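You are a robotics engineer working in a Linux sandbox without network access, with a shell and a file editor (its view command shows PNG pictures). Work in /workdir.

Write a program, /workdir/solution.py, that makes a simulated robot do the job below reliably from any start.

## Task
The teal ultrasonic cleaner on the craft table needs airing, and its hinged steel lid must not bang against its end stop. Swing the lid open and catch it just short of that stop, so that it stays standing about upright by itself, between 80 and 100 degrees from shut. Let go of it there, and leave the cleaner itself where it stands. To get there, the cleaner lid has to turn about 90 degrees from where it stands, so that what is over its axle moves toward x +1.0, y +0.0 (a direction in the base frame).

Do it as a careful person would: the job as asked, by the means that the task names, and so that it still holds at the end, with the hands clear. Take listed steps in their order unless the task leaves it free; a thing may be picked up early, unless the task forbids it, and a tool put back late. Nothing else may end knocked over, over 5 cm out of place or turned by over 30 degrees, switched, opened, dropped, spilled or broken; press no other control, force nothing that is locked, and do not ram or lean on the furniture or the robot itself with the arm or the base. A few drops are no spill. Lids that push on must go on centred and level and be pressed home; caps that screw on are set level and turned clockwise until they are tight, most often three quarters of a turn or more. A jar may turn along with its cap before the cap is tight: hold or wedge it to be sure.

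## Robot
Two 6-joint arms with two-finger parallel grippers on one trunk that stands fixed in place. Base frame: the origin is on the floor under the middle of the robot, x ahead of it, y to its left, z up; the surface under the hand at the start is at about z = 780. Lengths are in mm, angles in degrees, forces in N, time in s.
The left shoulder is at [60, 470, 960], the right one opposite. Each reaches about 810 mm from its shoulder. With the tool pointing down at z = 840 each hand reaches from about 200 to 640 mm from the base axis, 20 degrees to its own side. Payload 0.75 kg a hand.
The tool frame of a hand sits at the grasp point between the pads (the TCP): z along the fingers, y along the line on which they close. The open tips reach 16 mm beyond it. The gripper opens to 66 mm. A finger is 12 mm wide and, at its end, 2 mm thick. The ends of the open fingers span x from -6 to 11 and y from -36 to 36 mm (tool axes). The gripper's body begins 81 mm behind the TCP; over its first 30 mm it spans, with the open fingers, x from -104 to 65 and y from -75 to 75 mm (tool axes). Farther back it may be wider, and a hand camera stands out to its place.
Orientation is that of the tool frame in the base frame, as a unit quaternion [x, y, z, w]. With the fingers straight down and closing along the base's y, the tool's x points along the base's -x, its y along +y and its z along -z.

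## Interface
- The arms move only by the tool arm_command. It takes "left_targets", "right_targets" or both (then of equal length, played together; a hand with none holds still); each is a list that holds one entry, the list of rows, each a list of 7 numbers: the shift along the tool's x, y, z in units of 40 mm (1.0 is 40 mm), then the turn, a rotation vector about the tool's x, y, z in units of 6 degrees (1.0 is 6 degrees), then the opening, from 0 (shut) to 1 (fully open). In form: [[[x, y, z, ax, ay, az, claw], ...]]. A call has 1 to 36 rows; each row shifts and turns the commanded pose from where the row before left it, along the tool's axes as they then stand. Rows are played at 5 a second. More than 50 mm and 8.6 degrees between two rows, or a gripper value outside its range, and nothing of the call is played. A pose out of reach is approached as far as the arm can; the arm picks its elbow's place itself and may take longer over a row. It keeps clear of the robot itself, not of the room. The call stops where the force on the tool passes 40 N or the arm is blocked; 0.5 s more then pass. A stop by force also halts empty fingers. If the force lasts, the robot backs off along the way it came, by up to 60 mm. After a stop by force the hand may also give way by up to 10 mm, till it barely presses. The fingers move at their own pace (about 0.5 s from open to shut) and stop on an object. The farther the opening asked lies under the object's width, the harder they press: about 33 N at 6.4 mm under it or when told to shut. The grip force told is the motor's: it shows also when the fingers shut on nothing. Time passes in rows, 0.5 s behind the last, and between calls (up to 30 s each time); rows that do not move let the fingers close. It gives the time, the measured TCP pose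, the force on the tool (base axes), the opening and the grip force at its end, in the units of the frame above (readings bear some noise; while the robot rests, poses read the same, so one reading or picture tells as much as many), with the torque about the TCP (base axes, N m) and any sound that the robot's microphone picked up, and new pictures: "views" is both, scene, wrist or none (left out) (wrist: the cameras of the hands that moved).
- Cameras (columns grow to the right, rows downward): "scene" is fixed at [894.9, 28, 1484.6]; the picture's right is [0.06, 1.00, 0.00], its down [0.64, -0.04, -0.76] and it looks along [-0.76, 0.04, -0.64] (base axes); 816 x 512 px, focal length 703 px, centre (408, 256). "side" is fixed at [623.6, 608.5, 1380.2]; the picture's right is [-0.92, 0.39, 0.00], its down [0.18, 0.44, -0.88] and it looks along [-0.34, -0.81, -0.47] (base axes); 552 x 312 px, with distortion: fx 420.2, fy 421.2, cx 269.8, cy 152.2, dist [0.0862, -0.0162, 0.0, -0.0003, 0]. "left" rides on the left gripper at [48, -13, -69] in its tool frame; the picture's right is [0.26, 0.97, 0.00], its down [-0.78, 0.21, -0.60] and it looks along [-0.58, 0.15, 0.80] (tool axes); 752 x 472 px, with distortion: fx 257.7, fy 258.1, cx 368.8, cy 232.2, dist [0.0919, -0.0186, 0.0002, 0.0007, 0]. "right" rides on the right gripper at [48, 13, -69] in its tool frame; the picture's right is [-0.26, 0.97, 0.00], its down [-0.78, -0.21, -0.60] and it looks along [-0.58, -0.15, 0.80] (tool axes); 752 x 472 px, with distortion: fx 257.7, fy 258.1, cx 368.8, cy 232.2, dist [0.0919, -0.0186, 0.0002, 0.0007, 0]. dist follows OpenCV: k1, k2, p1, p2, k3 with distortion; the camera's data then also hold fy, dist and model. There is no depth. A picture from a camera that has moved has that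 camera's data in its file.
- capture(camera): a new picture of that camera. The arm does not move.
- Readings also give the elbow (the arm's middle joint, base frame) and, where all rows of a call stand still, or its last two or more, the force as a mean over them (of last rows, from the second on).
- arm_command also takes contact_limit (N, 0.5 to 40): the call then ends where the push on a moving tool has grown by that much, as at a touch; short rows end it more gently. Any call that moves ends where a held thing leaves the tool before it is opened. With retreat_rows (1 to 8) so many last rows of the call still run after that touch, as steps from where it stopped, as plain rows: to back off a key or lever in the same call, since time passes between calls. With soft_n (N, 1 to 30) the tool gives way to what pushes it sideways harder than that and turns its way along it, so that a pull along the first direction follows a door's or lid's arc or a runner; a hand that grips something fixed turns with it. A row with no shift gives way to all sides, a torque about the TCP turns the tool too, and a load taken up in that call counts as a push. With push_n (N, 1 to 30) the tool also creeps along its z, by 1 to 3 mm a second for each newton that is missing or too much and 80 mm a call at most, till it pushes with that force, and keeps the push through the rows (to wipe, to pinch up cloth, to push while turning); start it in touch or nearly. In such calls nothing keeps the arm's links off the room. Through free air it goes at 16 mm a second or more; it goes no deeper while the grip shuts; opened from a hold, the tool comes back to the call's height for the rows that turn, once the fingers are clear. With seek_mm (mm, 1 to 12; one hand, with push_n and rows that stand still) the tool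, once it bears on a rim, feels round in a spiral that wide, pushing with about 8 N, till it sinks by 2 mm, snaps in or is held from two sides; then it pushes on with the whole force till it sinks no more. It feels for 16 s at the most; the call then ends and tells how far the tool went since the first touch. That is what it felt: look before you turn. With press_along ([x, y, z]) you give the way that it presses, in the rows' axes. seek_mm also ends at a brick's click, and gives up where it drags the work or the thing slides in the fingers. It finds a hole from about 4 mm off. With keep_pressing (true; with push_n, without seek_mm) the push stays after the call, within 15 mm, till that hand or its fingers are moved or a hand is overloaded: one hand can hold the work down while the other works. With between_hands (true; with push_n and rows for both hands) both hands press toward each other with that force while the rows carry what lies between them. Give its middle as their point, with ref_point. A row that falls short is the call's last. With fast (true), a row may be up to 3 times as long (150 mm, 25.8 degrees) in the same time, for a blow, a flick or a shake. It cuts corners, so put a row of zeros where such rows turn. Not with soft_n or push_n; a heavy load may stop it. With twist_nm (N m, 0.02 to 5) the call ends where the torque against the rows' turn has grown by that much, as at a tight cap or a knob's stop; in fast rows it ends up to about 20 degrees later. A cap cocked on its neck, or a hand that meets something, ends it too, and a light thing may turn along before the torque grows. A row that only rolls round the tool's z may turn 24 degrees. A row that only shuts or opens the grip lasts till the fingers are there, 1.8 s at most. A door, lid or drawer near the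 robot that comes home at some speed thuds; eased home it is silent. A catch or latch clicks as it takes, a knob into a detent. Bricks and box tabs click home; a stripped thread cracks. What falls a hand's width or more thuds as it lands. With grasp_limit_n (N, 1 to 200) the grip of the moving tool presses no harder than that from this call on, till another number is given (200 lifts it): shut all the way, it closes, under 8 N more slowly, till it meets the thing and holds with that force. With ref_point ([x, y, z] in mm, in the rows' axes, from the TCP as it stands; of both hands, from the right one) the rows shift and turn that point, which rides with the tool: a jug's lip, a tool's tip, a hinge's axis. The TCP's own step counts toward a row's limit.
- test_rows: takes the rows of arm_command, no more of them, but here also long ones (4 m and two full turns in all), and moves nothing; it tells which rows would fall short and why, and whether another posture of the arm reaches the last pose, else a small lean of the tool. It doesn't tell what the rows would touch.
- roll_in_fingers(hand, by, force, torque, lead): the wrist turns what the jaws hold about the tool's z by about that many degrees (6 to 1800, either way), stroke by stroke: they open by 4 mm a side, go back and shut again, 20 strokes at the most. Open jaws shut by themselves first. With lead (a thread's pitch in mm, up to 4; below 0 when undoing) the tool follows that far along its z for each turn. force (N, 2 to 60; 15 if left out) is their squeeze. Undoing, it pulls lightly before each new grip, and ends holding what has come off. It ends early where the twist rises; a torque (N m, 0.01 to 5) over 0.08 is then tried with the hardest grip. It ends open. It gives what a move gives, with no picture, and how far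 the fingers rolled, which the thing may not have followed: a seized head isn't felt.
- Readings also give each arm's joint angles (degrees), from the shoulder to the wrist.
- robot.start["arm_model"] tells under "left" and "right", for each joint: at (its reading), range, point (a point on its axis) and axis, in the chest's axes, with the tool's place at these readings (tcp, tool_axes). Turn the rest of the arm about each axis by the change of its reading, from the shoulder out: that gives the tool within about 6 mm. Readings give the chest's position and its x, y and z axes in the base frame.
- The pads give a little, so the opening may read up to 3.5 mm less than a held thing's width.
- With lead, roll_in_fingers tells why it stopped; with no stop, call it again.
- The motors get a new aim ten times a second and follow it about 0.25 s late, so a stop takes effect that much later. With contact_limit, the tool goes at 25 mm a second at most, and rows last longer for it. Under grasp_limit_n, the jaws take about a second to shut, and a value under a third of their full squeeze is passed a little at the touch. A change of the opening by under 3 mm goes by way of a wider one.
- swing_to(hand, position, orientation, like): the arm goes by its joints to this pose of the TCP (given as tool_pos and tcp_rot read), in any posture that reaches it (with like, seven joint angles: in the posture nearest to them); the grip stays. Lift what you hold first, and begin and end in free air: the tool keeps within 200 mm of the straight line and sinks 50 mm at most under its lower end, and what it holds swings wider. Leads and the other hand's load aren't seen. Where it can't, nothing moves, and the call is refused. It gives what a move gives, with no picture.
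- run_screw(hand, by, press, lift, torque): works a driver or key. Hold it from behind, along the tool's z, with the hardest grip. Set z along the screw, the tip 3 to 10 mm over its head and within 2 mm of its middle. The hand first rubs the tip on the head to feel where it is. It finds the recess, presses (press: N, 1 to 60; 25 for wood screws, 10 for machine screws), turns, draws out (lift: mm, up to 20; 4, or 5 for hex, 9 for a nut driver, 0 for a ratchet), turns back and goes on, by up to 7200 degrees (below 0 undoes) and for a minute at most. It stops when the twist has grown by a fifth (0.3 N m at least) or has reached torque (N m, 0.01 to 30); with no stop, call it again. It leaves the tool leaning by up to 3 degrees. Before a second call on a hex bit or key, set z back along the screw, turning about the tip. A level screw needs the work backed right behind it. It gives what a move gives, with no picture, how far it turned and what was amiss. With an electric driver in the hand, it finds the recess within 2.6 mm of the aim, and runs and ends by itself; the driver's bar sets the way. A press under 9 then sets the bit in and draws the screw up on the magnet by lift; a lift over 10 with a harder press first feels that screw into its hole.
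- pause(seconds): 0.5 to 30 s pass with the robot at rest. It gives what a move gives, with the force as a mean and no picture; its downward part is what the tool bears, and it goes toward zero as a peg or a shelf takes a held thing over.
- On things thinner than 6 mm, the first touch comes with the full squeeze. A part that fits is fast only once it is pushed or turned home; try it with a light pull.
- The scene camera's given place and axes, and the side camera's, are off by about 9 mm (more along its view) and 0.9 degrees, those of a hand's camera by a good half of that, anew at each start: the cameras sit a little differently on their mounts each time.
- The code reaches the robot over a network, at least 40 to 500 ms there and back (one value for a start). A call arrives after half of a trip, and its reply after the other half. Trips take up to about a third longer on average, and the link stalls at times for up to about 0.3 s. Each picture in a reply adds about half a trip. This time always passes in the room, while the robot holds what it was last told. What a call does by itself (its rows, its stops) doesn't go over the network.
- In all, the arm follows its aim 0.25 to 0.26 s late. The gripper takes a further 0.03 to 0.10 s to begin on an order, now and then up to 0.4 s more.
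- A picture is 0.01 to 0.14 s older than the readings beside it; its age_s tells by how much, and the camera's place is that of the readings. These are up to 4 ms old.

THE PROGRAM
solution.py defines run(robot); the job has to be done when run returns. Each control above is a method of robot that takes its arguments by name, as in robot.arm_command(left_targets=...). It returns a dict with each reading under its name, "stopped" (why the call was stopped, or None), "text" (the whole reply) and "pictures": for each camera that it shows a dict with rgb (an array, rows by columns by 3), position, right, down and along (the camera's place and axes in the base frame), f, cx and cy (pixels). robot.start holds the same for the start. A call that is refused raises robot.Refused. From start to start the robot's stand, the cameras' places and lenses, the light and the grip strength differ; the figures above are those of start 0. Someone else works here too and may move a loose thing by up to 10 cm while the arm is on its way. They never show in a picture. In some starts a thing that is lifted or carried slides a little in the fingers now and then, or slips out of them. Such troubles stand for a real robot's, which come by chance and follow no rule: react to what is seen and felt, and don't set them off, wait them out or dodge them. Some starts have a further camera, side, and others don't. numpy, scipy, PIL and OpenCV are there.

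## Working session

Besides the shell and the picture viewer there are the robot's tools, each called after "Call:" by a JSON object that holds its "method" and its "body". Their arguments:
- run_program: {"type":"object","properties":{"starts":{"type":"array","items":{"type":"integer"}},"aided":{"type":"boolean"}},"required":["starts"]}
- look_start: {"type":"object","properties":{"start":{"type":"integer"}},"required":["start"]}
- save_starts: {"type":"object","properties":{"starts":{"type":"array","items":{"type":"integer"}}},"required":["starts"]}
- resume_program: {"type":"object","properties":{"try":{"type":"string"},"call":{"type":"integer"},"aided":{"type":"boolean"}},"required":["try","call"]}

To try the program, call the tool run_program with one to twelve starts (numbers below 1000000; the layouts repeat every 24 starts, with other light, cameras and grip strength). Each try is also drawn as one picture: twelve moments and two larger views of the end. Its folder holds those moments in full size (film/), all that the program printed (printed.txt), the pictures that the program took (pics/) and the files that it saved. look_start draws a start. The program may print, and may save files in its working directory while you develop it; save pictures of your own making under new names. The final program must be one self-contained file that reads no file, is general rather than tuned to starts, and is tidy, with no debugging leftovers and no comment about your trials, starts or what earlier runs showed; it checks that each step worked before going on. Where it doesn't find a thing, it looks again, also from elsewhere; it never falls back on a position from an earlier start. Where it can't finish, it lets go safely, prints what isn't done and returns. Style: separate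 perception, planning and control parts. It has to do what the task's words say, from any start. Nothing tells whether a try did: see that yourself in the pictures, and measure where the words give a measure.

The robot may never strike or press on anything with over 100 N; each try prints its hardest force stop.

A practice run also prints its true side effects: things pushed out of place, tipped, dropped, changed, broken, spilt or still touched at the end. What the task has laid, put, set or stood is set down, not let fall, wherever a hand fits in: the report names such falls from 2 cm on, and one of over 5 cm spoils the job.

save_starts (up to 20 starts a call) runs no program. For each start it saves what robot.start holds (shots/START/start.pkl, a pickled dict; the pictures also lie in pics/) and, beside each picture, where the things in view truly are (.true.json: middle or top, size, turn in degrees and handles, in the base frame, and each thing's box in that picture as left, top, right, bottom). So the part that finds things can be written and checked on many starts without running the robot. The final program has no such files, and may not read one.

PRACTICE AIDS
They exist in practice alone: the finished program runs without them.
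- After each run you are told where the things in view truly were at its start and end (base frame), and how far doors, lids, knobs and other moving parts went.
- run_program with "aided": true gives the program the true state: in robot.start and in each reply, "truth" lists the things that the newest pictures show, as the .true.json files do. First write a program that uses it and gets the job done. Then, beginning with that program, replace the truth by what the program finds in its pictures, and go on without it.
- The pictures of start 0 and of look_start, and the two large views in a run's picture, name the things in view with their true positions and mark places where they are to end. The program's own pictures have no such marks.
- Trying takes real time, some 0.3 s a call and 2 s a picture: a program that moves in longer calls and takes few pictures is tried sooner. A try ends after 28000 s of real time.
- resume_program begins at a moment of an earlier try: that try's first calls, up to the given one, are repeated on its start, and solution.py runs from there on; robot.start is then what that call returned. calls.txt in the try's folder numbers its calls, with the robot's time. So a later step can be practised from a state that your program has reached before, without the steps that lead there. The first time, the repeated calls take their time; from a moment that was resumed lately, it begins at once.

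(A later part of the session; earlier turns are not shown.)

View /workdir/pics/z.png

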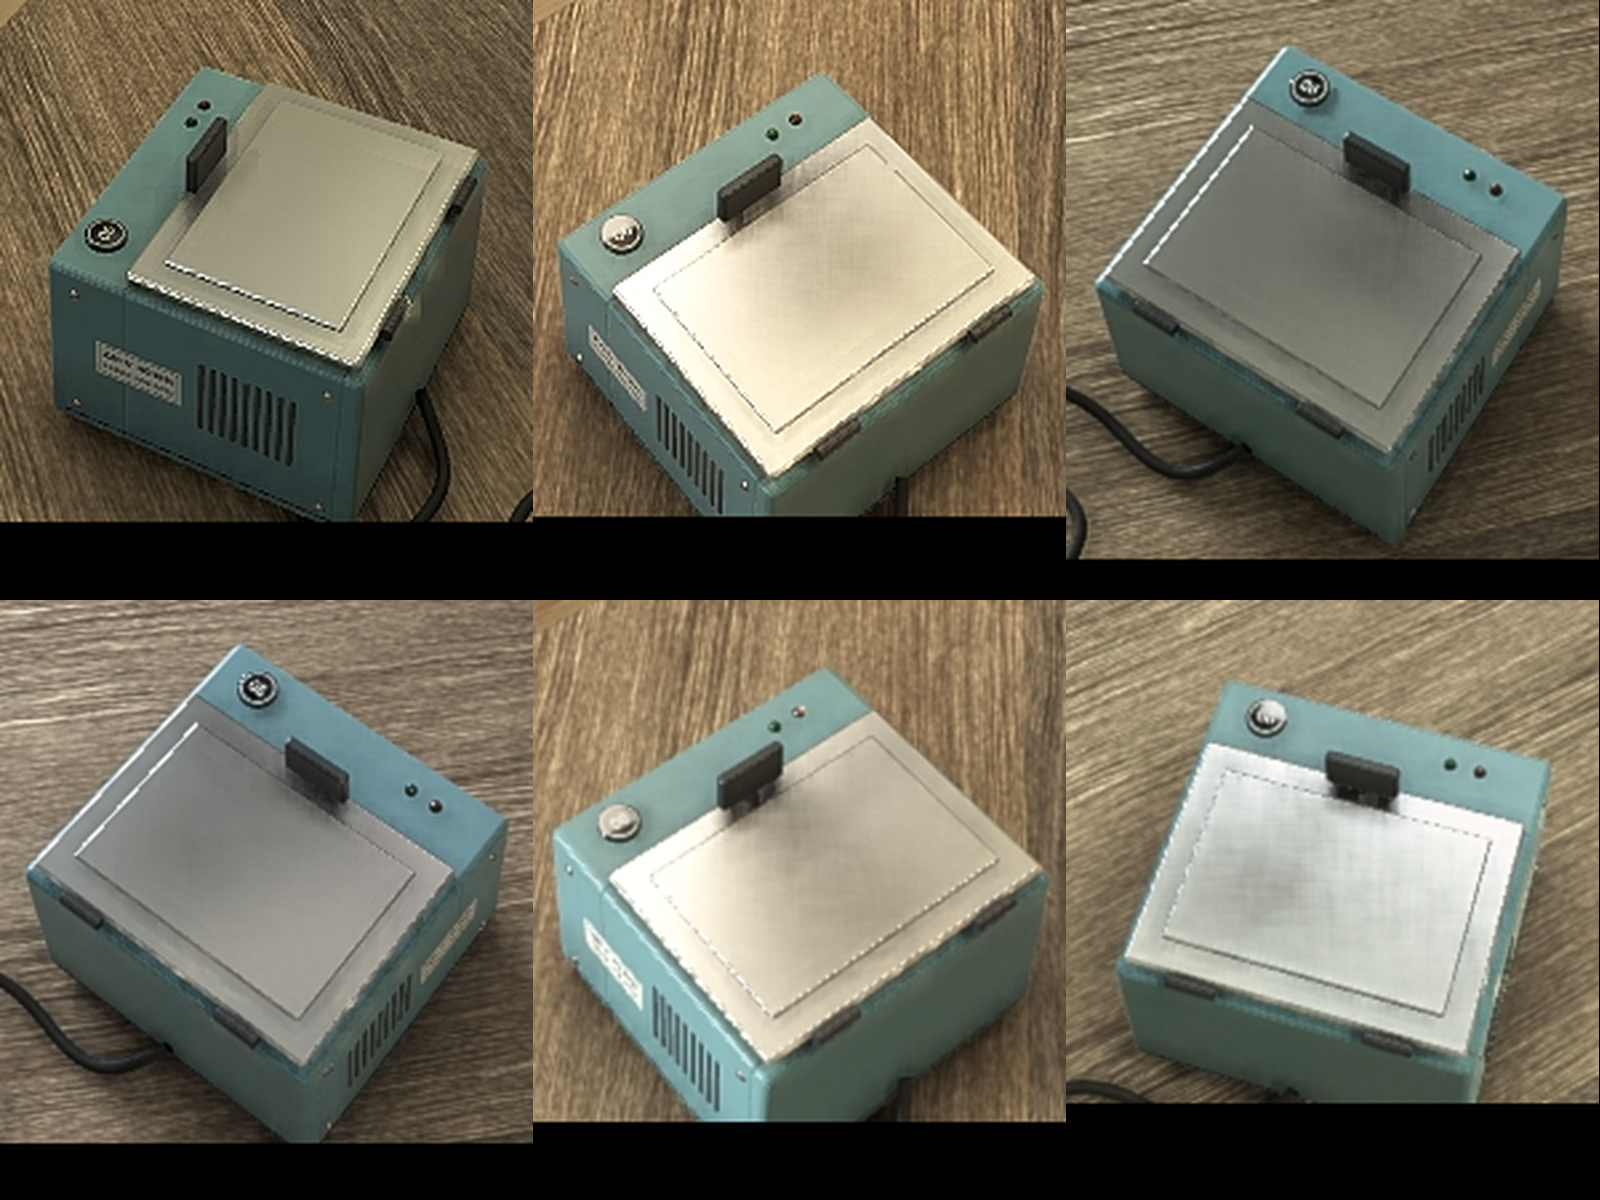

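View /workdir/pics/m_right.png

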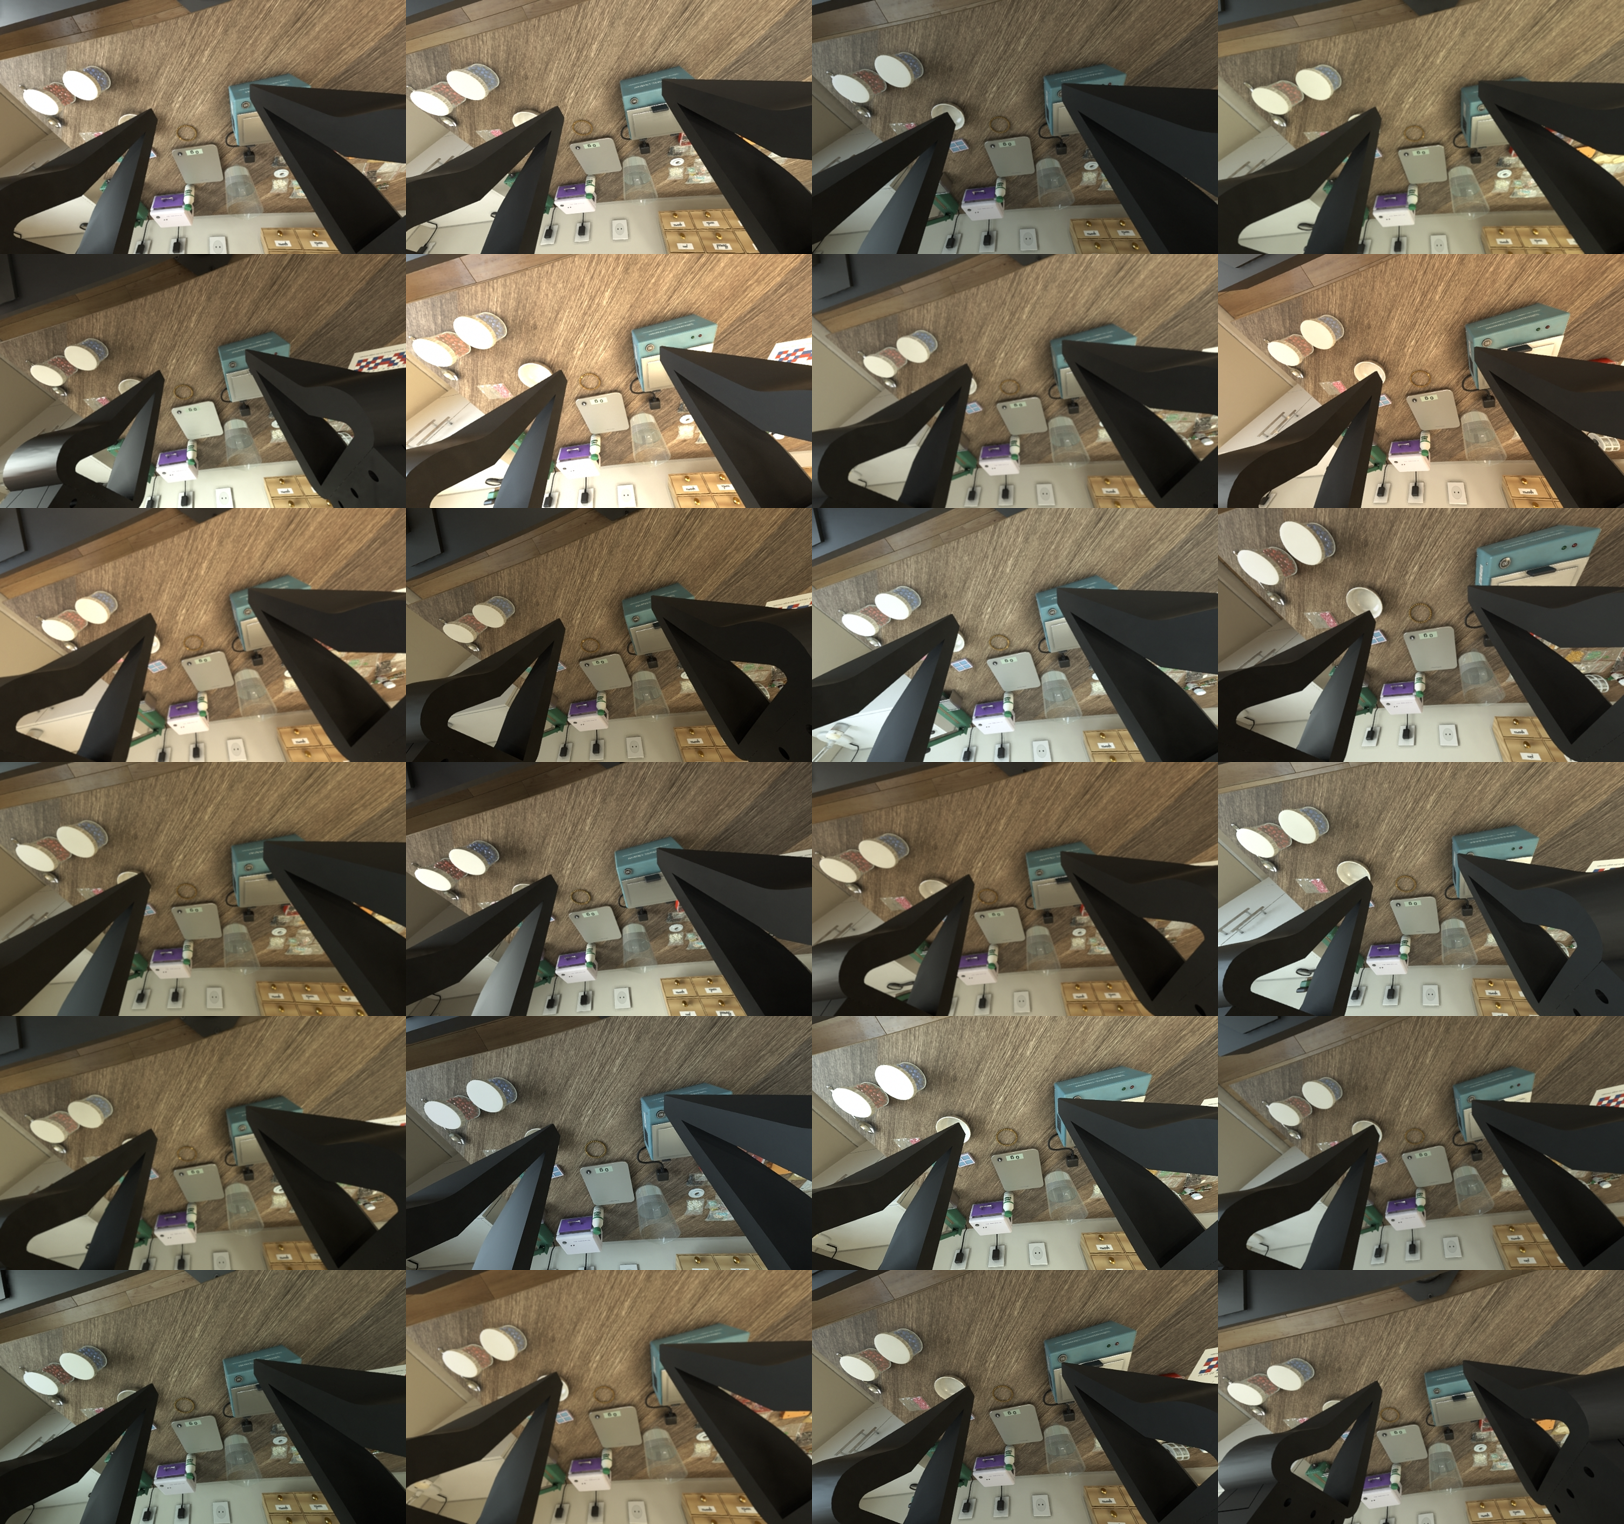

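```bash
mkdir -p /workdir/dev; cd /workdir/dev; cat > kin.py <<'E'
import numpy as np,pickle
from scipy.spatial.transform import Rotation as Rot
from scipy.optimize import least_squares
d=pickle.load(open('/workdir/shots/0/start.pkl','rb'))
def fk(side,q,full=False):
    m=d['arm_model'][side]
    R=np.eye(3);t=np.zeros(3);pts=[]
    for i in range(7):
        ax=np.array(m['axis'][i]);p=np.array(m['point'][i])
        pts.append(R@p+t+[0,0,960])
        if np.linalg.norm(ax)<.5: continue
        Ri=Rot.from_rotvec(ax/np.linalg.norm(ax)*np.radians(q[i]-m['at'][i])).as_matrix()
        t=t+R@(p-Ri@p);R=R@Ri
    P=R@np.array(m['tcp'])+t+[0,0,960];A=R@np.array(m['tool_axes']).T
    return (P,A,pts) if full else (P,A)
def ik(side,P,A,q0):
    m=d['arm_model'][side];idx=[0,1,3,4,5,6]
    lo=np.array(m['range'])[idx,0];hi=np.array(m['range'])[idx,1]
    def f(x):
        q=np.zeros(7);q[idx]=x;p,a=fk(side,q)
        return np.r_[p-P,np.degrees(Rot.from_matrix(A.T@a).as_rotvec())*3]
    r=least_squares(f,np.clip(np.array(q0)[idx],lo+.01,hi-.01),bounds=(lo,hi))
    q=np.zeros(7);q[idx]=r.x
    return q,np.linalg.norm(r.fun)
def Ry(a): return Rot.from_euler('y',a,degrees=True).as_matrix()
D=np.diag([-1.,1,-1])
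if __name__=='__main__':
  np.set_printoptions(precision=0,suppress=True)
  for side,y in (('right',-50),('right',0),('right',50)):
    for a0 in (45,60,75):
        q=np.array(d['arm_model'][side]['at'])
        print(side,y,a0)
        for th in range(0,100,15):
            P=np.array([525,y,879])+Ry(th)@[-102,0,18]
            q,e=ik(side,P,Ry(th-a0)@D,q)
            print('  ',th,P,q,round(e,1))
E
python3 kin.py
```

```text
right -50 45
   0 [423. -50. 897.] [ 62.  32.   0.  86. -53.  51.  93.] 0.0
   15 [431. -50. 923.] [ 57.  33.   0.  74. -29.  60.  69.] 0.0
   30 [446. -50. 946.] [ 51.  40.   0.  53. -12.  78.  53.] 0.0
   45 [466. -50. 964.] [ 46.  59.   0.  11.   0. 107.  46.] 8.4
   60 [490. -50. 976.] [ 41.  59.   0.  11.  11. 109.  46.] 45.6
   75 [516. -50. 982.] [ 36.  60.   0.  11.  23. 111.  48.] 83.0
   90 [543. -50. 981.] [ 31.  63.   0.  11.  35. 112.  52.] 118.7
right -50 60
   0 [423. -50. 897.] [ 66.  34.   0.  92. -76.  54. 115.] 0.0
   15 [431. -50. 923.] [ 61.  31.   0.  83. -51.  53.  88.] 0.0
   30 [446. -50. 946.] [ 56.  33.   0.  68. -27.  63.  65.] 0.0
   45 [466. -50. 964.] [ 50.  44.   0.  42. -11.  84.  50.] 0.0
   60 [490. -50. 976.] [ 44.  58.   0.  11.   0. 105.  44.] 21.9
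   75 [516. -50. 982.] [ 39.  59.   0.  11.  11. 106.  44.] 59.7
   90 [543. -50. 981.] [ 35.  61.   0.  11.  22. 107.  46.] 96.8
right -50 75
   0 [423. -50. 897.] [ 68.  39.   0.  94. -94.  64. 131.] 0.0
   15 [431. -50. 923.] [ 65.  32.   0.  90. -74.  55. 110.] 0.0
   30 [446. -50. 946.] [ 60.  31.   0.  79. -48.  55.  83.] 0.0
   45 [466. -50. 964.] [ 54.  35.   0.  61. -26.  67.  61.] 0.0
   60 [490. -50. 976.] [ 48.  53.   0.  23. -11.  94.  46.] 0.0
   75 [516. -50. 982.] [ 43.  58.   0.  11.   0. 102.  43.] 35.1
   90 [543. -50. 981.] [ 38.  59.   0.  11.  11. 103.  42.] 72.6
right 0 45
   0 [423.   0. 897.] [ 65.  41.   0.  71. -49.  57.  89.] 0.0
   15 [431.   0. 923.] [ 60.  42.   0.  56. -28.  68.  68.] 0.0
   30 [446.   0. 946.] [ 55.  57.   0.  21. -12.  93.  53.] 0.0
   45 [466.   0. 964.] [ 49.  60.   0.  11.   0. 101.  49.] 31.6
   60 [490.   0. 976.] [ 44.  60.   0.  11.  12. 103.  49.] 66.8
   75 [516.   0. 982.] [ 39.  61.   0.  11.  24. 104.  51.] 102.3
   90 [543.   0. 981.] [ 34.  64.   0.  11.  37. 105.  55.] 136.3
right 0 60
   0 [423.   0. 897.] [ 68.  42.   0.  77. -71.  58. 108.] 0.0
   15 [431.   0. 923.] [ 64.  40.   0.  68. -47.  60.  84.] 0.0
   30 [446.   0. 946.] [ 59.  44.   0.  49. -27.  72.  64.] 0.0
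   45 [466.   0. 964.] [ 53.  60.   0.  11. -12.  97.  50.] 9.6
   60 [490.   0. 976.] [48. 59.  0. 11.  0. 98. 48.] 44.2
   75 [516.   0. 982.] [ 42.  60.   0.  11.  12. 100.  47.] 80.1
   90 [543.   0. 981.] [ 38.  61.   0.  11.  23. 101.  49.] 115.5
right 0 75
   0 [423.   0. 897.] [ 70.  46.   0.  80. -89.  65. 123.] 0.0
   15 [431.   0. 923.] [ 67.  40.   0.  75. -69.  59. 103.] 0.0
   30 [446.   0. 946.] [ 63.  40.   0.  63. -45.  62.  79.] 0.0
   45 [466.   0. 964.] [ 57.  47.   0.  39. -25.  77.  59.] 0.0
   60 [490.   0. 976.] [ 51.  59.   0.  11. -12.  94.  48.] 21.3
   75 [516.   0. 982.] [46. 59.  0. 11.  0. 95. 46.] 56.6
   90 [543.   0. 981.] [41. 60.  0. 11. 11. 96. 46.] 92.4
right 50 45
   0 [423.  50. 897.] [ 67.  51.   0.  50. -46.  65.  82.] 0.0
   15 [431.  50. 923.] [ 62.  59.   0.  24. -27.  82.  63.] 0.0
   30 [446.  50. 946.] [ 57.  63.   0.  11. -13.  92.  55.] 24.5
   45 [466.  50. 964.] [52. 61.  0. 11.  0. 94. 52.] 55.6
   60 [490.  50. 976.] [47. 61.  0. 11. 12. 96. 52.] 89.0
   75 [516.  50. 982.] [42. 62.  0. 11. 25. 97. 54.] 122.7
   90 [543.  50. 981.] [37. 64.  0. 11. 38. 97. 58.] 154.9
right 50 60
   0 [423.  50. 897.] [ 70.  52.   0.  59. -66.  63.  99.] 0.0
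   15 [431.  50. 923.] [ 66.  51.   0.  46. -44.  68.  78.] 0.0
   30 [446.  50. 946.] [ 61.  64.   0.  11. -26.  88.  58.] 5.4
   45 [466.  50. 964.] [ 56.  61.   0.  11. -12.  90.  53.] 34.8
   60 [490.  50. 976.] [50. 60.  0. 11.  0. 92. 50.] 67.5
   75 [516.  50. 982.] [45. 61.  0. 11. 12. 93. 50.] 101.6
   90 [543.  50. 981.] [40. 62.  0. 11. 24. 94. 52.] 135.2
right 50 75
   0 [423.  50. 897.] [ 72.  55.   0.  62. -84.  67. 113.] 0.0
   15 [431.  50. 923.] [ 69.  50.   0.  56. -64.  64.  94.] 0.0
   30 [446.  50. 946.] [ 65.  53.   0.  39. -42.  71.  73.] 0.0
   45 [466.  50. 964.] [ 60.  62.   0.  11. -25.  86.  56.] 14.9
   60 [490.  50. 976.] [ 54.  61.   0.  11. -12.  88.  51.] 45.9
   75 [516.  50. 982.] [49. 60.  0. 11.  0. 89. 49.] 79.3
   90 [543.  50. 981.] [44. 61.  0. 11. 12. 90. 48.] 113.3
```

```bash
cd /workdir/dev; cat > k2.py <<'E'
from kin import *
np.set_printoptions(precision=0,suppress=True)
def pose(side,b,c=0):
    s=1 if side=='right' else -1
    b=np.radians(b)
    z=np.array([0,s*np.cos(b),-np.sin(b)]);x=np.array([0,s*np.sin(b),np.cos(b)])
    return np.c_[x,np.cross(z,x),z]
for side,y in (('right',-50),('right',0),('left',0)):
  s=1 if side=='right' else -1
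  for flip in (1,-1):
   for q0 in ([40,30,0,90,90,60,90],[40,30,0,90,-90,-60,-90],[40,30,0,90,-90,60,-90],[40,30,0,90,90,-60,90]):
    q=np.array(q0,float);out=[]
    for th in range(0,100,30):
        P=np.array([525,y-s*8,879])+Ry(th)@[-102,0,18]
        b=25-th/90*17
        q,e=ik(side,P,Ry(th)@pose(side,b)@np.diag([flip,flip,1]),q)
        out.append(f'{q[[0,1,3,4,5,6]]} {e:.0f}')
    print(side,y,flip,*out)
E
python3 k2.py
```

```text
right -50 1 [ 32.  32. 101.  91.  50.  54.] 0 [28. 36. 88. 85. 66. 92.] 0 [ 25.  44.  73.  90.  75. 125.] 0 [ 23.  53.  59.  96.  76. 157.] 0
right -50 1 [  32.   32.  101.  -89.  -50. -126.] 0 [ 28.  36.  88. -95. -66. -88.] 0 [ 25.  44.  73. -90. -75. -55.] 0 [ 23.  53.  59. -84. -76. -23.] 0
right -50 1 [  32.   32.  101.  -89.  -50. -126.] 0 [ 28.  36.  88. -95. -66. -88.] 0 [ 25.  44.  73. -90. -75. -55.] 0 [ 23.  53.  59. -84. -76. -23.] 0
right -50 1 [ 32.  32. 101.  91.  50.  54.] 0 [28. 36. 88. 85. 66. 92.] 0 [ 25.  44.  73.  90.  75. 125.] 0 [ 23.  53.  59.  96.  76. 157.] 0
right -50 -1 [ 42.  28. 119. 146.  43. 175.] 87 [ 50.  19. 110. 175.   9. 175.] 156 [ 46.  21.  94. 175. -14. 175.] 226 [ 41.  63.   2. 175. -93. 175.] 292
right -50 -1 [ 32.  32. 101. -89. -50.  55.] 0 [ 28.  36.  87. -95. -66.  92.] 0 [ 25.  44.  73. -90. -75. 125.] 0 [ 23.  53.  59. -84. -76. 157.] 0
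right -50 -1 [  32.   32.  101.   91.   50. -125.] 0 [ 28.  36.  87.  85.  66. -88.] 0 [ 25.  44.  73.  90.  75. -55.] 0 [ 23.  53.  59.  96.  76. -23.] 0
right -50 -1 [ 42.  28. 119. 146.  43. 175.] 87 [ 50.  19. 110. 175.   9. 175.] 156 [ 46.  21.  94. 175. -14. 175.] 226 [ 41.  63.   2. 175. -93. 175.] 292
right 0 1 [38. 36. 93. 91. 46. 60.] 0 [33. 40. 79. 86. 62. 96.] 0 [ 30.  48.  64.  90.  71. 129.] 0 [ 27.  59.  48.  96.  71. 163.] 0
right 0 1 [  38.   36.   93.  -89.  -46. -120.] 0 [ 33.  40.  79. -94. -62. -84.] 0 [ 30.  48.  64. -90. -71. -51.] 0 [ 27.  59.  48. -84. -71. -17.] 0
right 0 1 [  38.   36.   93.  -89.  -46. -120.] 0 [ 33.  40.  79. -94. -62. -84.] 0 [ 30.  48.  64. -90. -71. -51.] 0 [ 27.  59.  48. -84. -71. -17.] 0
right 0 1 [38. 36. 93. 91. 46. 60.] 0 [33. 40. 79. 86. 62. 96.] 0 [ 30.  48.  64.  90.  71. 129.] 0 [ 27.  59.  48.  96.  71. 163.] 0
right 0 -1 [ 49.  31. 110. 154.  34. 175.] 86 [ 52.  24. 101. 175.   7. 175.] 151 [ 49.  27.  85. 175. -15. 175.] 224 [ 45.  64.   2. 175. -84. 175.] 292
right 0 -1 [ 38.  36.  93. -89. -46.  60.] 0 [ 33.  40.  79. -94. -62.  96.] 0 [ 30.  49.  64. -90. -71. 129.] 0 [ 27.  59.  48. -84. -71. 163.] 0
right 0 -1 [  38.   36.   93.   91.   46. -120.] 0 [ 33.  40.  79.  86.  62. -84.] 0 [ 30.  48.  64.  90.  71. -51.] 0 [ 27.  59.  48.  96.  72. -17.] 0
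right 0 -1 [ 49.  31. 110. 154.  34. 175.] 86 [ 52.  24. 101. 175.   7. 175.] 151 [ 49.  27.  85. 175. -15. 175.] 224 [ 45.  64.   2. 175. -84. 175.] 292
left 0 1 [38. 36. 93. 91. 46. 60.] 0 [33. 40. 79. 86. 62. 96.] 0 [ 30.  48.  64.  90.  71. 129.] 0 [ 27.  59.  48.  96.  71. 163.] 0
left 0 1 [  38.   36.   93.  -89.  -46. -120.] 0 [ 33.  40.  79. -94. -62. -84.] 0 [ 30.  48.  64. -90. -71. -51.] 0 [ 27.  59.  48. -84. -71. -17.] 0
left 0 1 [  38.   36.   93.  -89.  -46. -120.] 0 [ 33.  40.  79. -94. -62. -84.] 0 [ 30.  48.  64. -90. -71. -51.] 0 [ 27.  59.  48. -84. -71. -17.] 0
left 0 1 [38. 36. 93. 91. 46. 60.] 0 [33. 40. 79. 86. 62. 96.] 0 [ 30.  48.  64.  90.  71. 129.] 0 [ 27.  59.  48.  96.  71. 163.] 0
left 0 -1 [ 49.  31. 110. 154.  34. 175.] 86 [ 52.  24. 101. 175.   7. 175.] 151 [ 49.  27.  85. 175. -15. 175.] 224 [ 45.  64.   2. 175. -85. 175.] 292
left 0 -1 [ 38.  36.  93. -89. -46.  60.] 0 [ 33.  40.  79. -94. -62.  96.] 0 [ 30.  48.  64. -90. -71. 129.] 0 [ 27.  59.  48. -84. -72. 163.] 0
left 0 -1 [  38.   36.   93.   91.   46. -120.] 0 [ 33.  40.  79.  86.  62. -84.] 0 [ 30.  48.  64.  90.  71. -51.] 0 [ 27.  59.  48.  96.  72. -17.] 0
left 0 -1 [ 49.  31. 110. 154.  34. 175.] 86 [ 52.  24. 101. 175.   7. 175.] 151 [ 49.  27.  85. 175. -15. 175.] 224 [ 45.  64.   2. 175. -85. 175.] 292
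```

```bash
cd /workdir; cat > dev/lib.py <<'E'
import numpy as np,pickle
from scipy.spatial.transform import Rotation as Rot
np.set_printoptions(precision=1,suppress=True,linewidth=160)
def Ry(a): return Rot.from_euler('y',a,degrees=True).as_matrix()
def Rx(a): return Rot.from_euler('x',a,degrees=True).as_matrix()
def Rz(a): return Rot.from_euler('z',a,degrees=True).as_matrix()
D=np.diag([-1.,1,-1])
def thing(r,name):
    for t in r.get('truth',[]) if isinstance(r.get('truth'),list) else r.get('truth',{}).get('things',[]):
        if t['name']==name: return t
class Arm:
    def __init__(s,robot,side):
        s.r=robot;s.side=side;s.last=robot.start;s.P,s.R=s.meas();s.claw=s.last[side+'_grip_width']/66
        s.claw=min(1,s.claw)
    def meas(s):
        return np.array(s.last[s.side+'_tool_pos']),Rot.from_quat(s.last[s.side+'_tcp_rot']).as_matrix()
    def rows(s,poses,claw,step,rstep):
        rows=[];P,R=s.P,s.R
        for P1,R1 in poses:
            rv=Rot.from_matrix(R.T@R1).as_rotvec();dP=np.array(P1)-P
            n=int(max(1,np.ceil(np.linalg.norm(dP)/step),np.ceil(np.degrees(np.linalg.norm(rv))/rstep)))
            for i in range(n):
                rows.append([*(R.T@dP/n/40),*(np.degrees(rv)/n/6),claw])
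                R=R@Rot.from_rotvec(rv/n).as_matrix()
            P=np.array(P1,float)
        return [[float(v) for v in r] for r in rows],P,R
    def go(s,poses,claw=None,step=30,rstep=7,hold=0,tag='',**kw):
        if claw is not None: s.claw=claw
        rows,P,R=s.rows(poses,s.claw,step,rstep)
        rows+=[[0]*6+[s.claw]]*hold
        views=kw.pop('views',None)
        while rows:
            k=dict(kw)
            if views and len(rows)<=36: k['views']=views
            s.last=s.r.arm_command(**{s.side+'_targets':[rows[:36]]},**k);rows=rows[36:]
            if s.last['stopped']: break
        s.P,s.R=P,R
        s.show(tag)
        if s.last['stopped']: s.P,s.R=s.meas()
        return s.last
    def show(s,tag):
        p,r=s.meas();L=s.last;sd=s.side
        l=thing(L,'cleaner lid');c=thing(L,'ultrasonic cleaner')
        print(tag,'t',L['time'],'P',p,'err',p-s.P,np.degrees(Rot.from_matrix(r@s.R.T).as_rotvec()),'F',L[sd+'_contact_force'],'w',L[sd+'_grip_width'],L[sd+'_finger_force'],'q',np.round(L[sd+'_joint angles']),L['stopped'],'| lid',l and l['now'],c and (c['centre'],c['yaw']), L.get('sound',''))
E
cat > solution.py <<'E'
import sys,os
sys.path.insert(0,'/workdir/dev')
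from lib import *
def run(robot):
    print(os.getcwd(), type(robot.start['truth']))
    l=thing(robot.start,'cleaner lid');piv=np.array(l['pivot']);h=np.array(l['handles'][0])
    a=Arm(robot,'right')
    R0=Ry(-30)@D
    g=h+[-4,0,10]
    a.go([(g-R0[:,2]*120,R0)],views='both',tag='far')
    print(a.last['text'])
    a.go([(g-R0[:,2]*60,R0)],views='both',tag='mid')
    a.go([(g-R0[:,2]*30,R0)],views='both',tag='near')
    a.go([(a.P,a.R)],views='both',tag='still')
    e=a.meas()[0]-a.P
    a.go([(g-e,R0)],step=8,views='both',tag='at')
    a.go([(a.P,a.R)],claw=0,hold=5,grasp_limit_n=12,views='both',tag='grip')
    for th in (10,20,30):
        a.go([(piv+Ry(t)@(g-piv)-e,Ry(t*.5)@R0) for t in np.linspace(th-10,th,5)[1:]],views='both',tag=f'th{th}')
    a.go([(a.P,a.R)],claw=1,hold=5,views='both',tag='open')
    print(a.last['text'])
    a.go([(a.P-a.R[:,2]*60,a.R)],views='both',tag='back')
E
```

```text
(no output)
```

Call:
{"method": "run_program", "body": {"starts": [2], "aided": true}}

```text
start 2: the program ran to its end; ended at 24 s after 11 calls; force stops 0; side effects: none; picture: runs/003_start2/film.png
truly, at the start (base frame, mm): cleaner lid middle [469.0, -50.0, 879.0], turned to -0.0 degrees (shut 0.0, open 105.0); cleaner start key middle [401.0, -100.0, 875.0], slid to -0.0 (shut 0.0, open 2.0); ultrasonic cleaner middle [456.0, -50.0, 827.0], turned -90.0 degrees; blue bead jar lid middle [300.0, -460.0, 837.0], turned -90.0 degrees; blue bead jar middle [300.0, -460.0, 810.0], turned -90.0 degrees; brass bead bangle middle [525.0, -280.0, 783.0], turned -90.0 degrees; bead dish middle [450.0, -420.0, 796.0], turned -90.0 degrees; ultrasonic cleaner cord middle [567.0, -105.0, 800.0]
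truly, at the end (base frame, mm): cleaner lid middle [477.0, -51.0, 905.0], turned to 27.2 degrees (shut 0.0, open 105.0); cleaner start key middle [403.0, -102.0, 875.0], slid to -0.0 (shut 0.0, open 2.0); ultrasonic cleaner middle [457.0, -51.0, 827.0], turned -89.0 degrees; ultrasonic cleaner cord middle [567.0, -104.0, 800.0]; ultrasonic cleaner plug middle [650.0, -80.0, 801.0], turned -89.0 degrees; bead box lid middle [621.0, 123.0, 805.0], turned to -0.0 degrees (shut 0.0, open 170.0); brass bead bangle middle [525.0, -280.0, 783.0], turned -90.0 degrees; red bead box middle [621.0, 120.0, 792.0], turned -91.0 degrees; measuring jug middle [760.0, -128.0, 852.0], turned -180.0 degrees; bead scale tare button middle [604.0, -325.0, 799.0], slid to -0.0 (shut 0.0, open 2.0); black bead bag middle [730.0, 65.0, 786.0], turned -90.0 degrees; bead scale middle [690.0, -270.0, 789.0], turned -90.0 degrees; gold bugle bead bag middle [730.0, 116.0, 783.0], turned -90.0 degrees; bead dish middle [450.0, -420.0, 796.0], turned -90.0 degrees; clear seed bead bag middle [732.0, 182.0, 783.0], turned -90.0 degrees; large pompom ring middle [803.0, 49.0, 781.0], turned -90.0 degrees
truly, parts that move: cleaner lid turns from 0 (shut) to 105 (open) degrees: -0 at the start, -0 to 27.8 on the way, 27.2 at the end; cleaner start key slides from 0 (shut) to 2 (open) mm: -0 at the start, -0 to -0 on the way, -0 at the end; bead box lid turns from 0 (shut) to 170 (open) degrees: -0 at the start, -0 to -0 on the way, -0 at the end; bead scale tare button slides from 0 (shut) to 2 (open) mm: -0 at the start, -0 to -0 on the way, -0 at the end
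 F [2.3, 5.7, 4.8] w 66.1 0.0 q [ 60.  29.   0.  78. -30.  60.  72.] None | lid -0.0 ([456.0, -50.0, 827.0], -90.0) 
still t 6.5 P [404.  -48.2 934.5] err [0.  1.8 5.5] [ 0.4 -0.3  0.1] F [1.0, 4.8, 6.7] w 66.1 0.0 q [ 60.  29.   0.  78. -30.  60.  72.] None | lid -0.0 ([456.0, -50.0, 827.0], -90.0) 
at t 8.8 P [417.6 -50.2 903. ] err [-1.4  1.6  5.5] [ 0.6 -0.3  0.1] F [1.7, 3.4, 5.9] w 66.1 0.1 q [ 58.  32.   0.  79. -31.  56.  73.] None | lid -0.0 ([456.0, -50.0, 827.0], -90.0) 
grip t 12.8 P [417.8 -50.6 899.7] err [-1.2  1.2  2.2] [ 0.4 -0.  -0.1] F [-8.4, -13.5, -0.5] w 31.8 12.4 q [ 58.  33.   0.  79. -31.  56.  73.] None | lid -0.0 ([456.0, -50.0, 827.0], -90.0) 
th10 t 14.8 P [420.9 -50.6 915.2] err [-3.9  1.2 -0.3] [ 0.1  0.  -0.1] F [-12.1, -17.6, -4.4] w 31.9 12.8 q [ 57.  33.   0.  73. -23.  62.  66.] None | lid 8.5 ([456.0, -50.0, 827.0], -90.0) 
th20 t 16.9 P [428.  -50.6 932.5] err [-5.6  1.2  0.2] [ 0.2  0.3 -0.2] F [-18.5, -21.6, -3.7] w 31.9 13.2 q [ 54.  35.   0.  65. -17.  69.  59.] None | lid 18.8 ([456.0, -50.0, 827.0], -90.0) 
th30 t 19.0 P [438.2 -51.4 947.6] err [-7.   0.4  0.3] [-0.1  0.4 -0.2] F [-21.9, -23.1, -5.5] w 32.0 13.2 q [ 52.  38.   0.  55. -12.  78.  54.] None | lid 27.8 ([457.0, -51.0, 828.0], -89.0) 
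open t 21.6 P [441.8 -53.  948.4] err [-3.4 -1.2  1.1] [-0.2  0.2 -0.1] F [-11.3, -14.0, -2.3] w 65.9 0.1 q [ 52.  38.   0.  55. -12.  78.  53.] None | lid 27.2 ([457.0, -51.0, 827.0], -89.0) 
time: 21.6
left_tool_pos: [276.6, 88.1, 1119.8]
left_tcp_rot: [0.001, 1.0, 0.007, -0.002]
left_contact_force: [0.5, 0.2, -1.1]
left_mean force: [-0.55, 1.29, -1.02]
left_torque: [-0.12, -0.01, -0.02]
left_grip_width: 66.2
left_finger_force: 0.1
left_joint angles: [60.5, 19.9, 0.0, 51.0, -0.2, 109.9, 60.3]
left_elbow: [137.9, 334.8, 1221.8]
right_tool_pos: [441.8, -53.0, 948.4]
right_tcp_rot: [0.001, 0.992, -0.002, 0.129]
right_contact_force: [-11.3, -14.0, -2.3]
right_mean force: [-13.45, -15.9, -2.4]
right_torque: [-0.19, 0.32, -0.12]
right_grip_width: 65.9
right_finger_force: 0.1
right_joint angles: [51.6, 38.5, 0.0, 54.7, -11.9, 78.0, 53.4]
right_elbow: [204.5, -286.4, 1157.7]
right joints allow a turn about the tool's z of: [120.0, -220.0]
chest position: [0.2, 0.0, 960.0]
chest axes: [[1.0, 0.0, 0.0], [0.0, 1.0, 0.0], [0.0, 0.0, 1.0]]
back t 23.3 P [429.1 -53.2 981.4] err [ -0.6  -1.4 -23.8] [-1.8  1.3 -0.5] F [-1.7, -3.7, -8.9] w 65.9 0.0 q [ 53.  38.   0.  49. -12.  86.  53.] None | lid 27.2 ([457.0, -51.0, 827.0], -89.0)
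```

```bash
cd /workdir; ls runs/003_start2 runs/003_start2/*/; head -c 2500 runs/003_start2/printed.txt; cat runs/003_start2/calls.txt | cut -c1-200
```

```text
runs/003_start2:
calls.txt
film
film.png
pics
printed.txt
solution.py

runs/003_start2/film/:
00_0s.png
01_2s.png
02_4s.png
03_5s.png
04_7s.png
05_9s.png
06_15s.png
07_17s.png
08_19s.png
09_22s.png
10_23s.png
11_24s.png

runs/003_start2/pics/:
000_left.json
000_left.png
000_right.json
000_right.png
000_scene.json
000_scene.png
000_side.json
000_side.png
001_right.json
001_right.png
001_scene.json
001_scene.png
002_right.json
002_right.png
002_scene.json
002_scene.png
003_right.json
003_right.png
003_scene.json
003_scene.png
004_right.json
004_right.png
004_scene.json
004_scene.png
005_right.json
005_right.png
005_scene.json
005_scene.png
006_right.json
006_right.png
006_scene.json
006_scene.png
007_right.json
007_right.png
007_scene.json
007_scene.png
008_right.json
008_right.png
008_scene.json
008_scene.png
009_right.json
009_right.png
009_scene.json
009_scene.png
010_right.json
010_right.png
010_scene.json
010_scene.png
011_right.json
011_right.png
011_scene.json
011_scene.png
/workdir/runs/003_start2 <class 'list'>
far t 2.1 P [ 357.6  -53.4 1007.9] err [-1.4 -3.4  1. ] [-0.3  0.6 -0.2] F [-6.5, -16.5, -4.1] w 66.1 0.1 q [ 64.  21.   0.  75. -28.  72.  71.] None | lid -0.0 ([456.0, -50.0, 827.0], -90.0) 
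time: 2.1
left_tool_pos: [277.1, 88.3, 1119.4]
left_tcp_rot: [0.0, 1.0, 0.007, -0.002]
left_contact_force: [-2.0, 5.8, -5.3]
left_torque: [-0.34, -0.12, -0.03]
left_grip_width: 66.2
left_finger_force: 0.1
left_joint angles: [60.4, 19.9, 0.0, 51.2, -0.2, 109.7, 60.3]
left_elbow: [137.9, 334.8, 1221.8]
right_tool_pos: [357.6, -53.4, 1007.9]
right_tcp_rot: [0.001, 0.967, -0.003, 0.254]
right_contact_force: [-6.5, -16.5, -4.1]
right_torque: [-0.3, 0.25, -0.14]
right_grip_width: 66.1
right_finger_force: 0.1
right_joint angles: [64.5, 21.4, 0.0, 75.3, -27.9, 72.1, 70.6]
right_elbow: [129.2, -321.4, 1216.4]
right joints allow a turn about the tool's z of: [100.0, -240.0]
chest position: [0.2, 0.0, 960.0]
chest axes: [[1.0, 0.0, 0.0], [0.0, 1.0, 0.0], [0.0, 0.0, 1.0]]
mid t 3.7 P [387.6 -46.6 964. ] err [-1.4  3.4  9. ] [ 0.6 -0.3  0.1] F [1.4, 5.1, 6.6] w 66.1 0.1 q [ 62.  26.   0.  77. -29.  64.  72.] None | lid -0.0 ([456.0, -50.0, 827.0], -90.0) 
near t 5.1 P [403.6 -48.2 935.5] err [-0.4  1.8  6.5] [ 0.6 -0.3  0.1] F [2.3, 5.7, 4.8] w 66.1 0.0 q [ 60.  29.   0.  78. -30.  60.  72.] None | lid -0.0 ([456.0, -50.0, 827.0], -90.0) 
still t 6.5 P [404.  -48.2 934.5] err [0.  1.8 5.5] [ 0.4 -0.3  0.1] F [1.0, 4.8, 6.7] w 66.1 0.0 q [ 60.  29.   0.  78. -30.  60.  72.] None | lid -0.0 ([456.0, -50.0, 827.0], -90.0) 
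at t 8.8 P [417.6 -50.2 903. ] err [-1.4  1.6  5.5] [ 0.6 -0.3  0.1] F [1.7, 3.4, 5.9] w 66.1 0.1 q [ 58.  32.   0.  79. -31.  56.  73.] None | lid -0.0 ([456.0, -50.0, 827.0], -90.0) 
grip t 12.8 P [417.8 -50.6 899.7] err [-1.2  1.2  2.2] [ 0.4 -0.  -0.1] F [-8.4, -13.5, -0.5] w 31.8 12.4 q [ 58.  33.   0.  79. -31.  56.  73.] None | lid -0.0 ([456.0, -50.0, 827.0], -90.0) 
th10 t 14.8 P [420.9 -50.6 915.2] err [-3.9  1.2 -0.3] [ 0.1  0.  -0.1] F [-12.1, -17.6, -4.4] w 31.9 12.8 q [ 57.  33.   0.  73. -23.  62.  66.] None | lid 8.5 ([456.0, -50.0, 827.0], -90.0) 
th20 t 16.9 P [428.  -50.6 932.5] err [-5.6  1.2  0.2] [ 0.2  0.3 -0.2] F [-18.5, -21.6, -3.7] w 31.9 13.2 q [ 54.  35.   0.  65. -17.  69.  59.] None | lid 18.8 ([456.0, -50.0, 827.0], -90.0) 
th30 t 19.0 P [438.2 -51.4 947.6] err [-7.   0.4  0.3] [-0.1  0.4 -0.2] F [-21.9, -23.1, -5.5] w 32.0 13.2 q [ 52.  38.   0.  55. -12.  78.  54.] None | lid 27.8 ([457.0, -51 2.1 s arm_command
2 3.7 s arm_command
3 5.1 s arm_command
4 6.5 s arm_command
5 8.8 s arm_command
6 12.8 s arm_command
7 14.8 s arm_command
8 16.9 s arm_command
9 19.0 s arm_command
10 21.6 s arm_command
11 23.3 s arm_command
```

View /workdir/runs/003_start2/film.png

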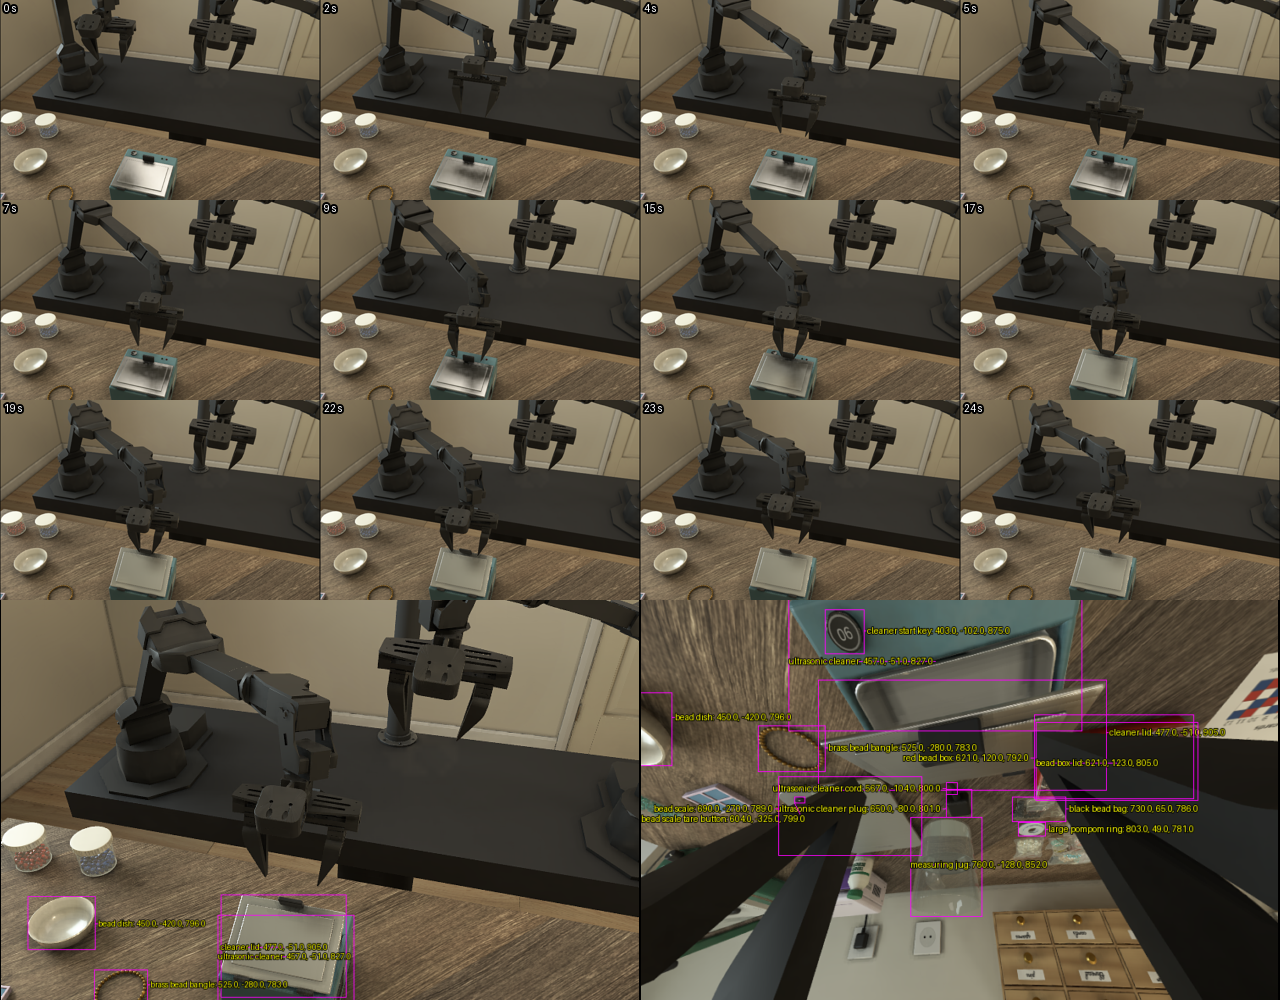

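```bash
cd /workdir; cat > dev/mont.py <<'E'
import sys
from PIL import Image,ImageDraw
def mont(files,out,cols=2,scale=1.0,crop=None):
    ims=[]
    for f in files:
        im=Image.open(f).convert('RGB') if isinstance(f,str) else Image.fromarray(f)
        if crop: im=im.crop(crop)
        im=im.resize((int(im.width*scale),int(im.height*scale)),Image.LANCZOS)
        if isinstance(f,str): ImageDraw.Draw(im).text((3,3),f[-34:],fill=(255,255,0))
        ims.append(im)
    w=max(i.width for i in ims);h=max(i.height for i in ims)
    M=Image.new('RGB',(w*cols,h*((len(ims)+cols-1)//cols)))
    for i,im in enumerate(ims): M.paste(im,(i%cols*w,i//cols*h))
    M.save(out)
if __name__=='__main__':
    mont(sys.argv[3:],'/workdir/pics/z.png',int(sys.argv[1]),float(sys.argv[2]))
E
python3 dev/mont.py 2 1 runs/003_start2/pics/00{1,2,3,5,6,9}_right.png
```

```text
(no output)
```

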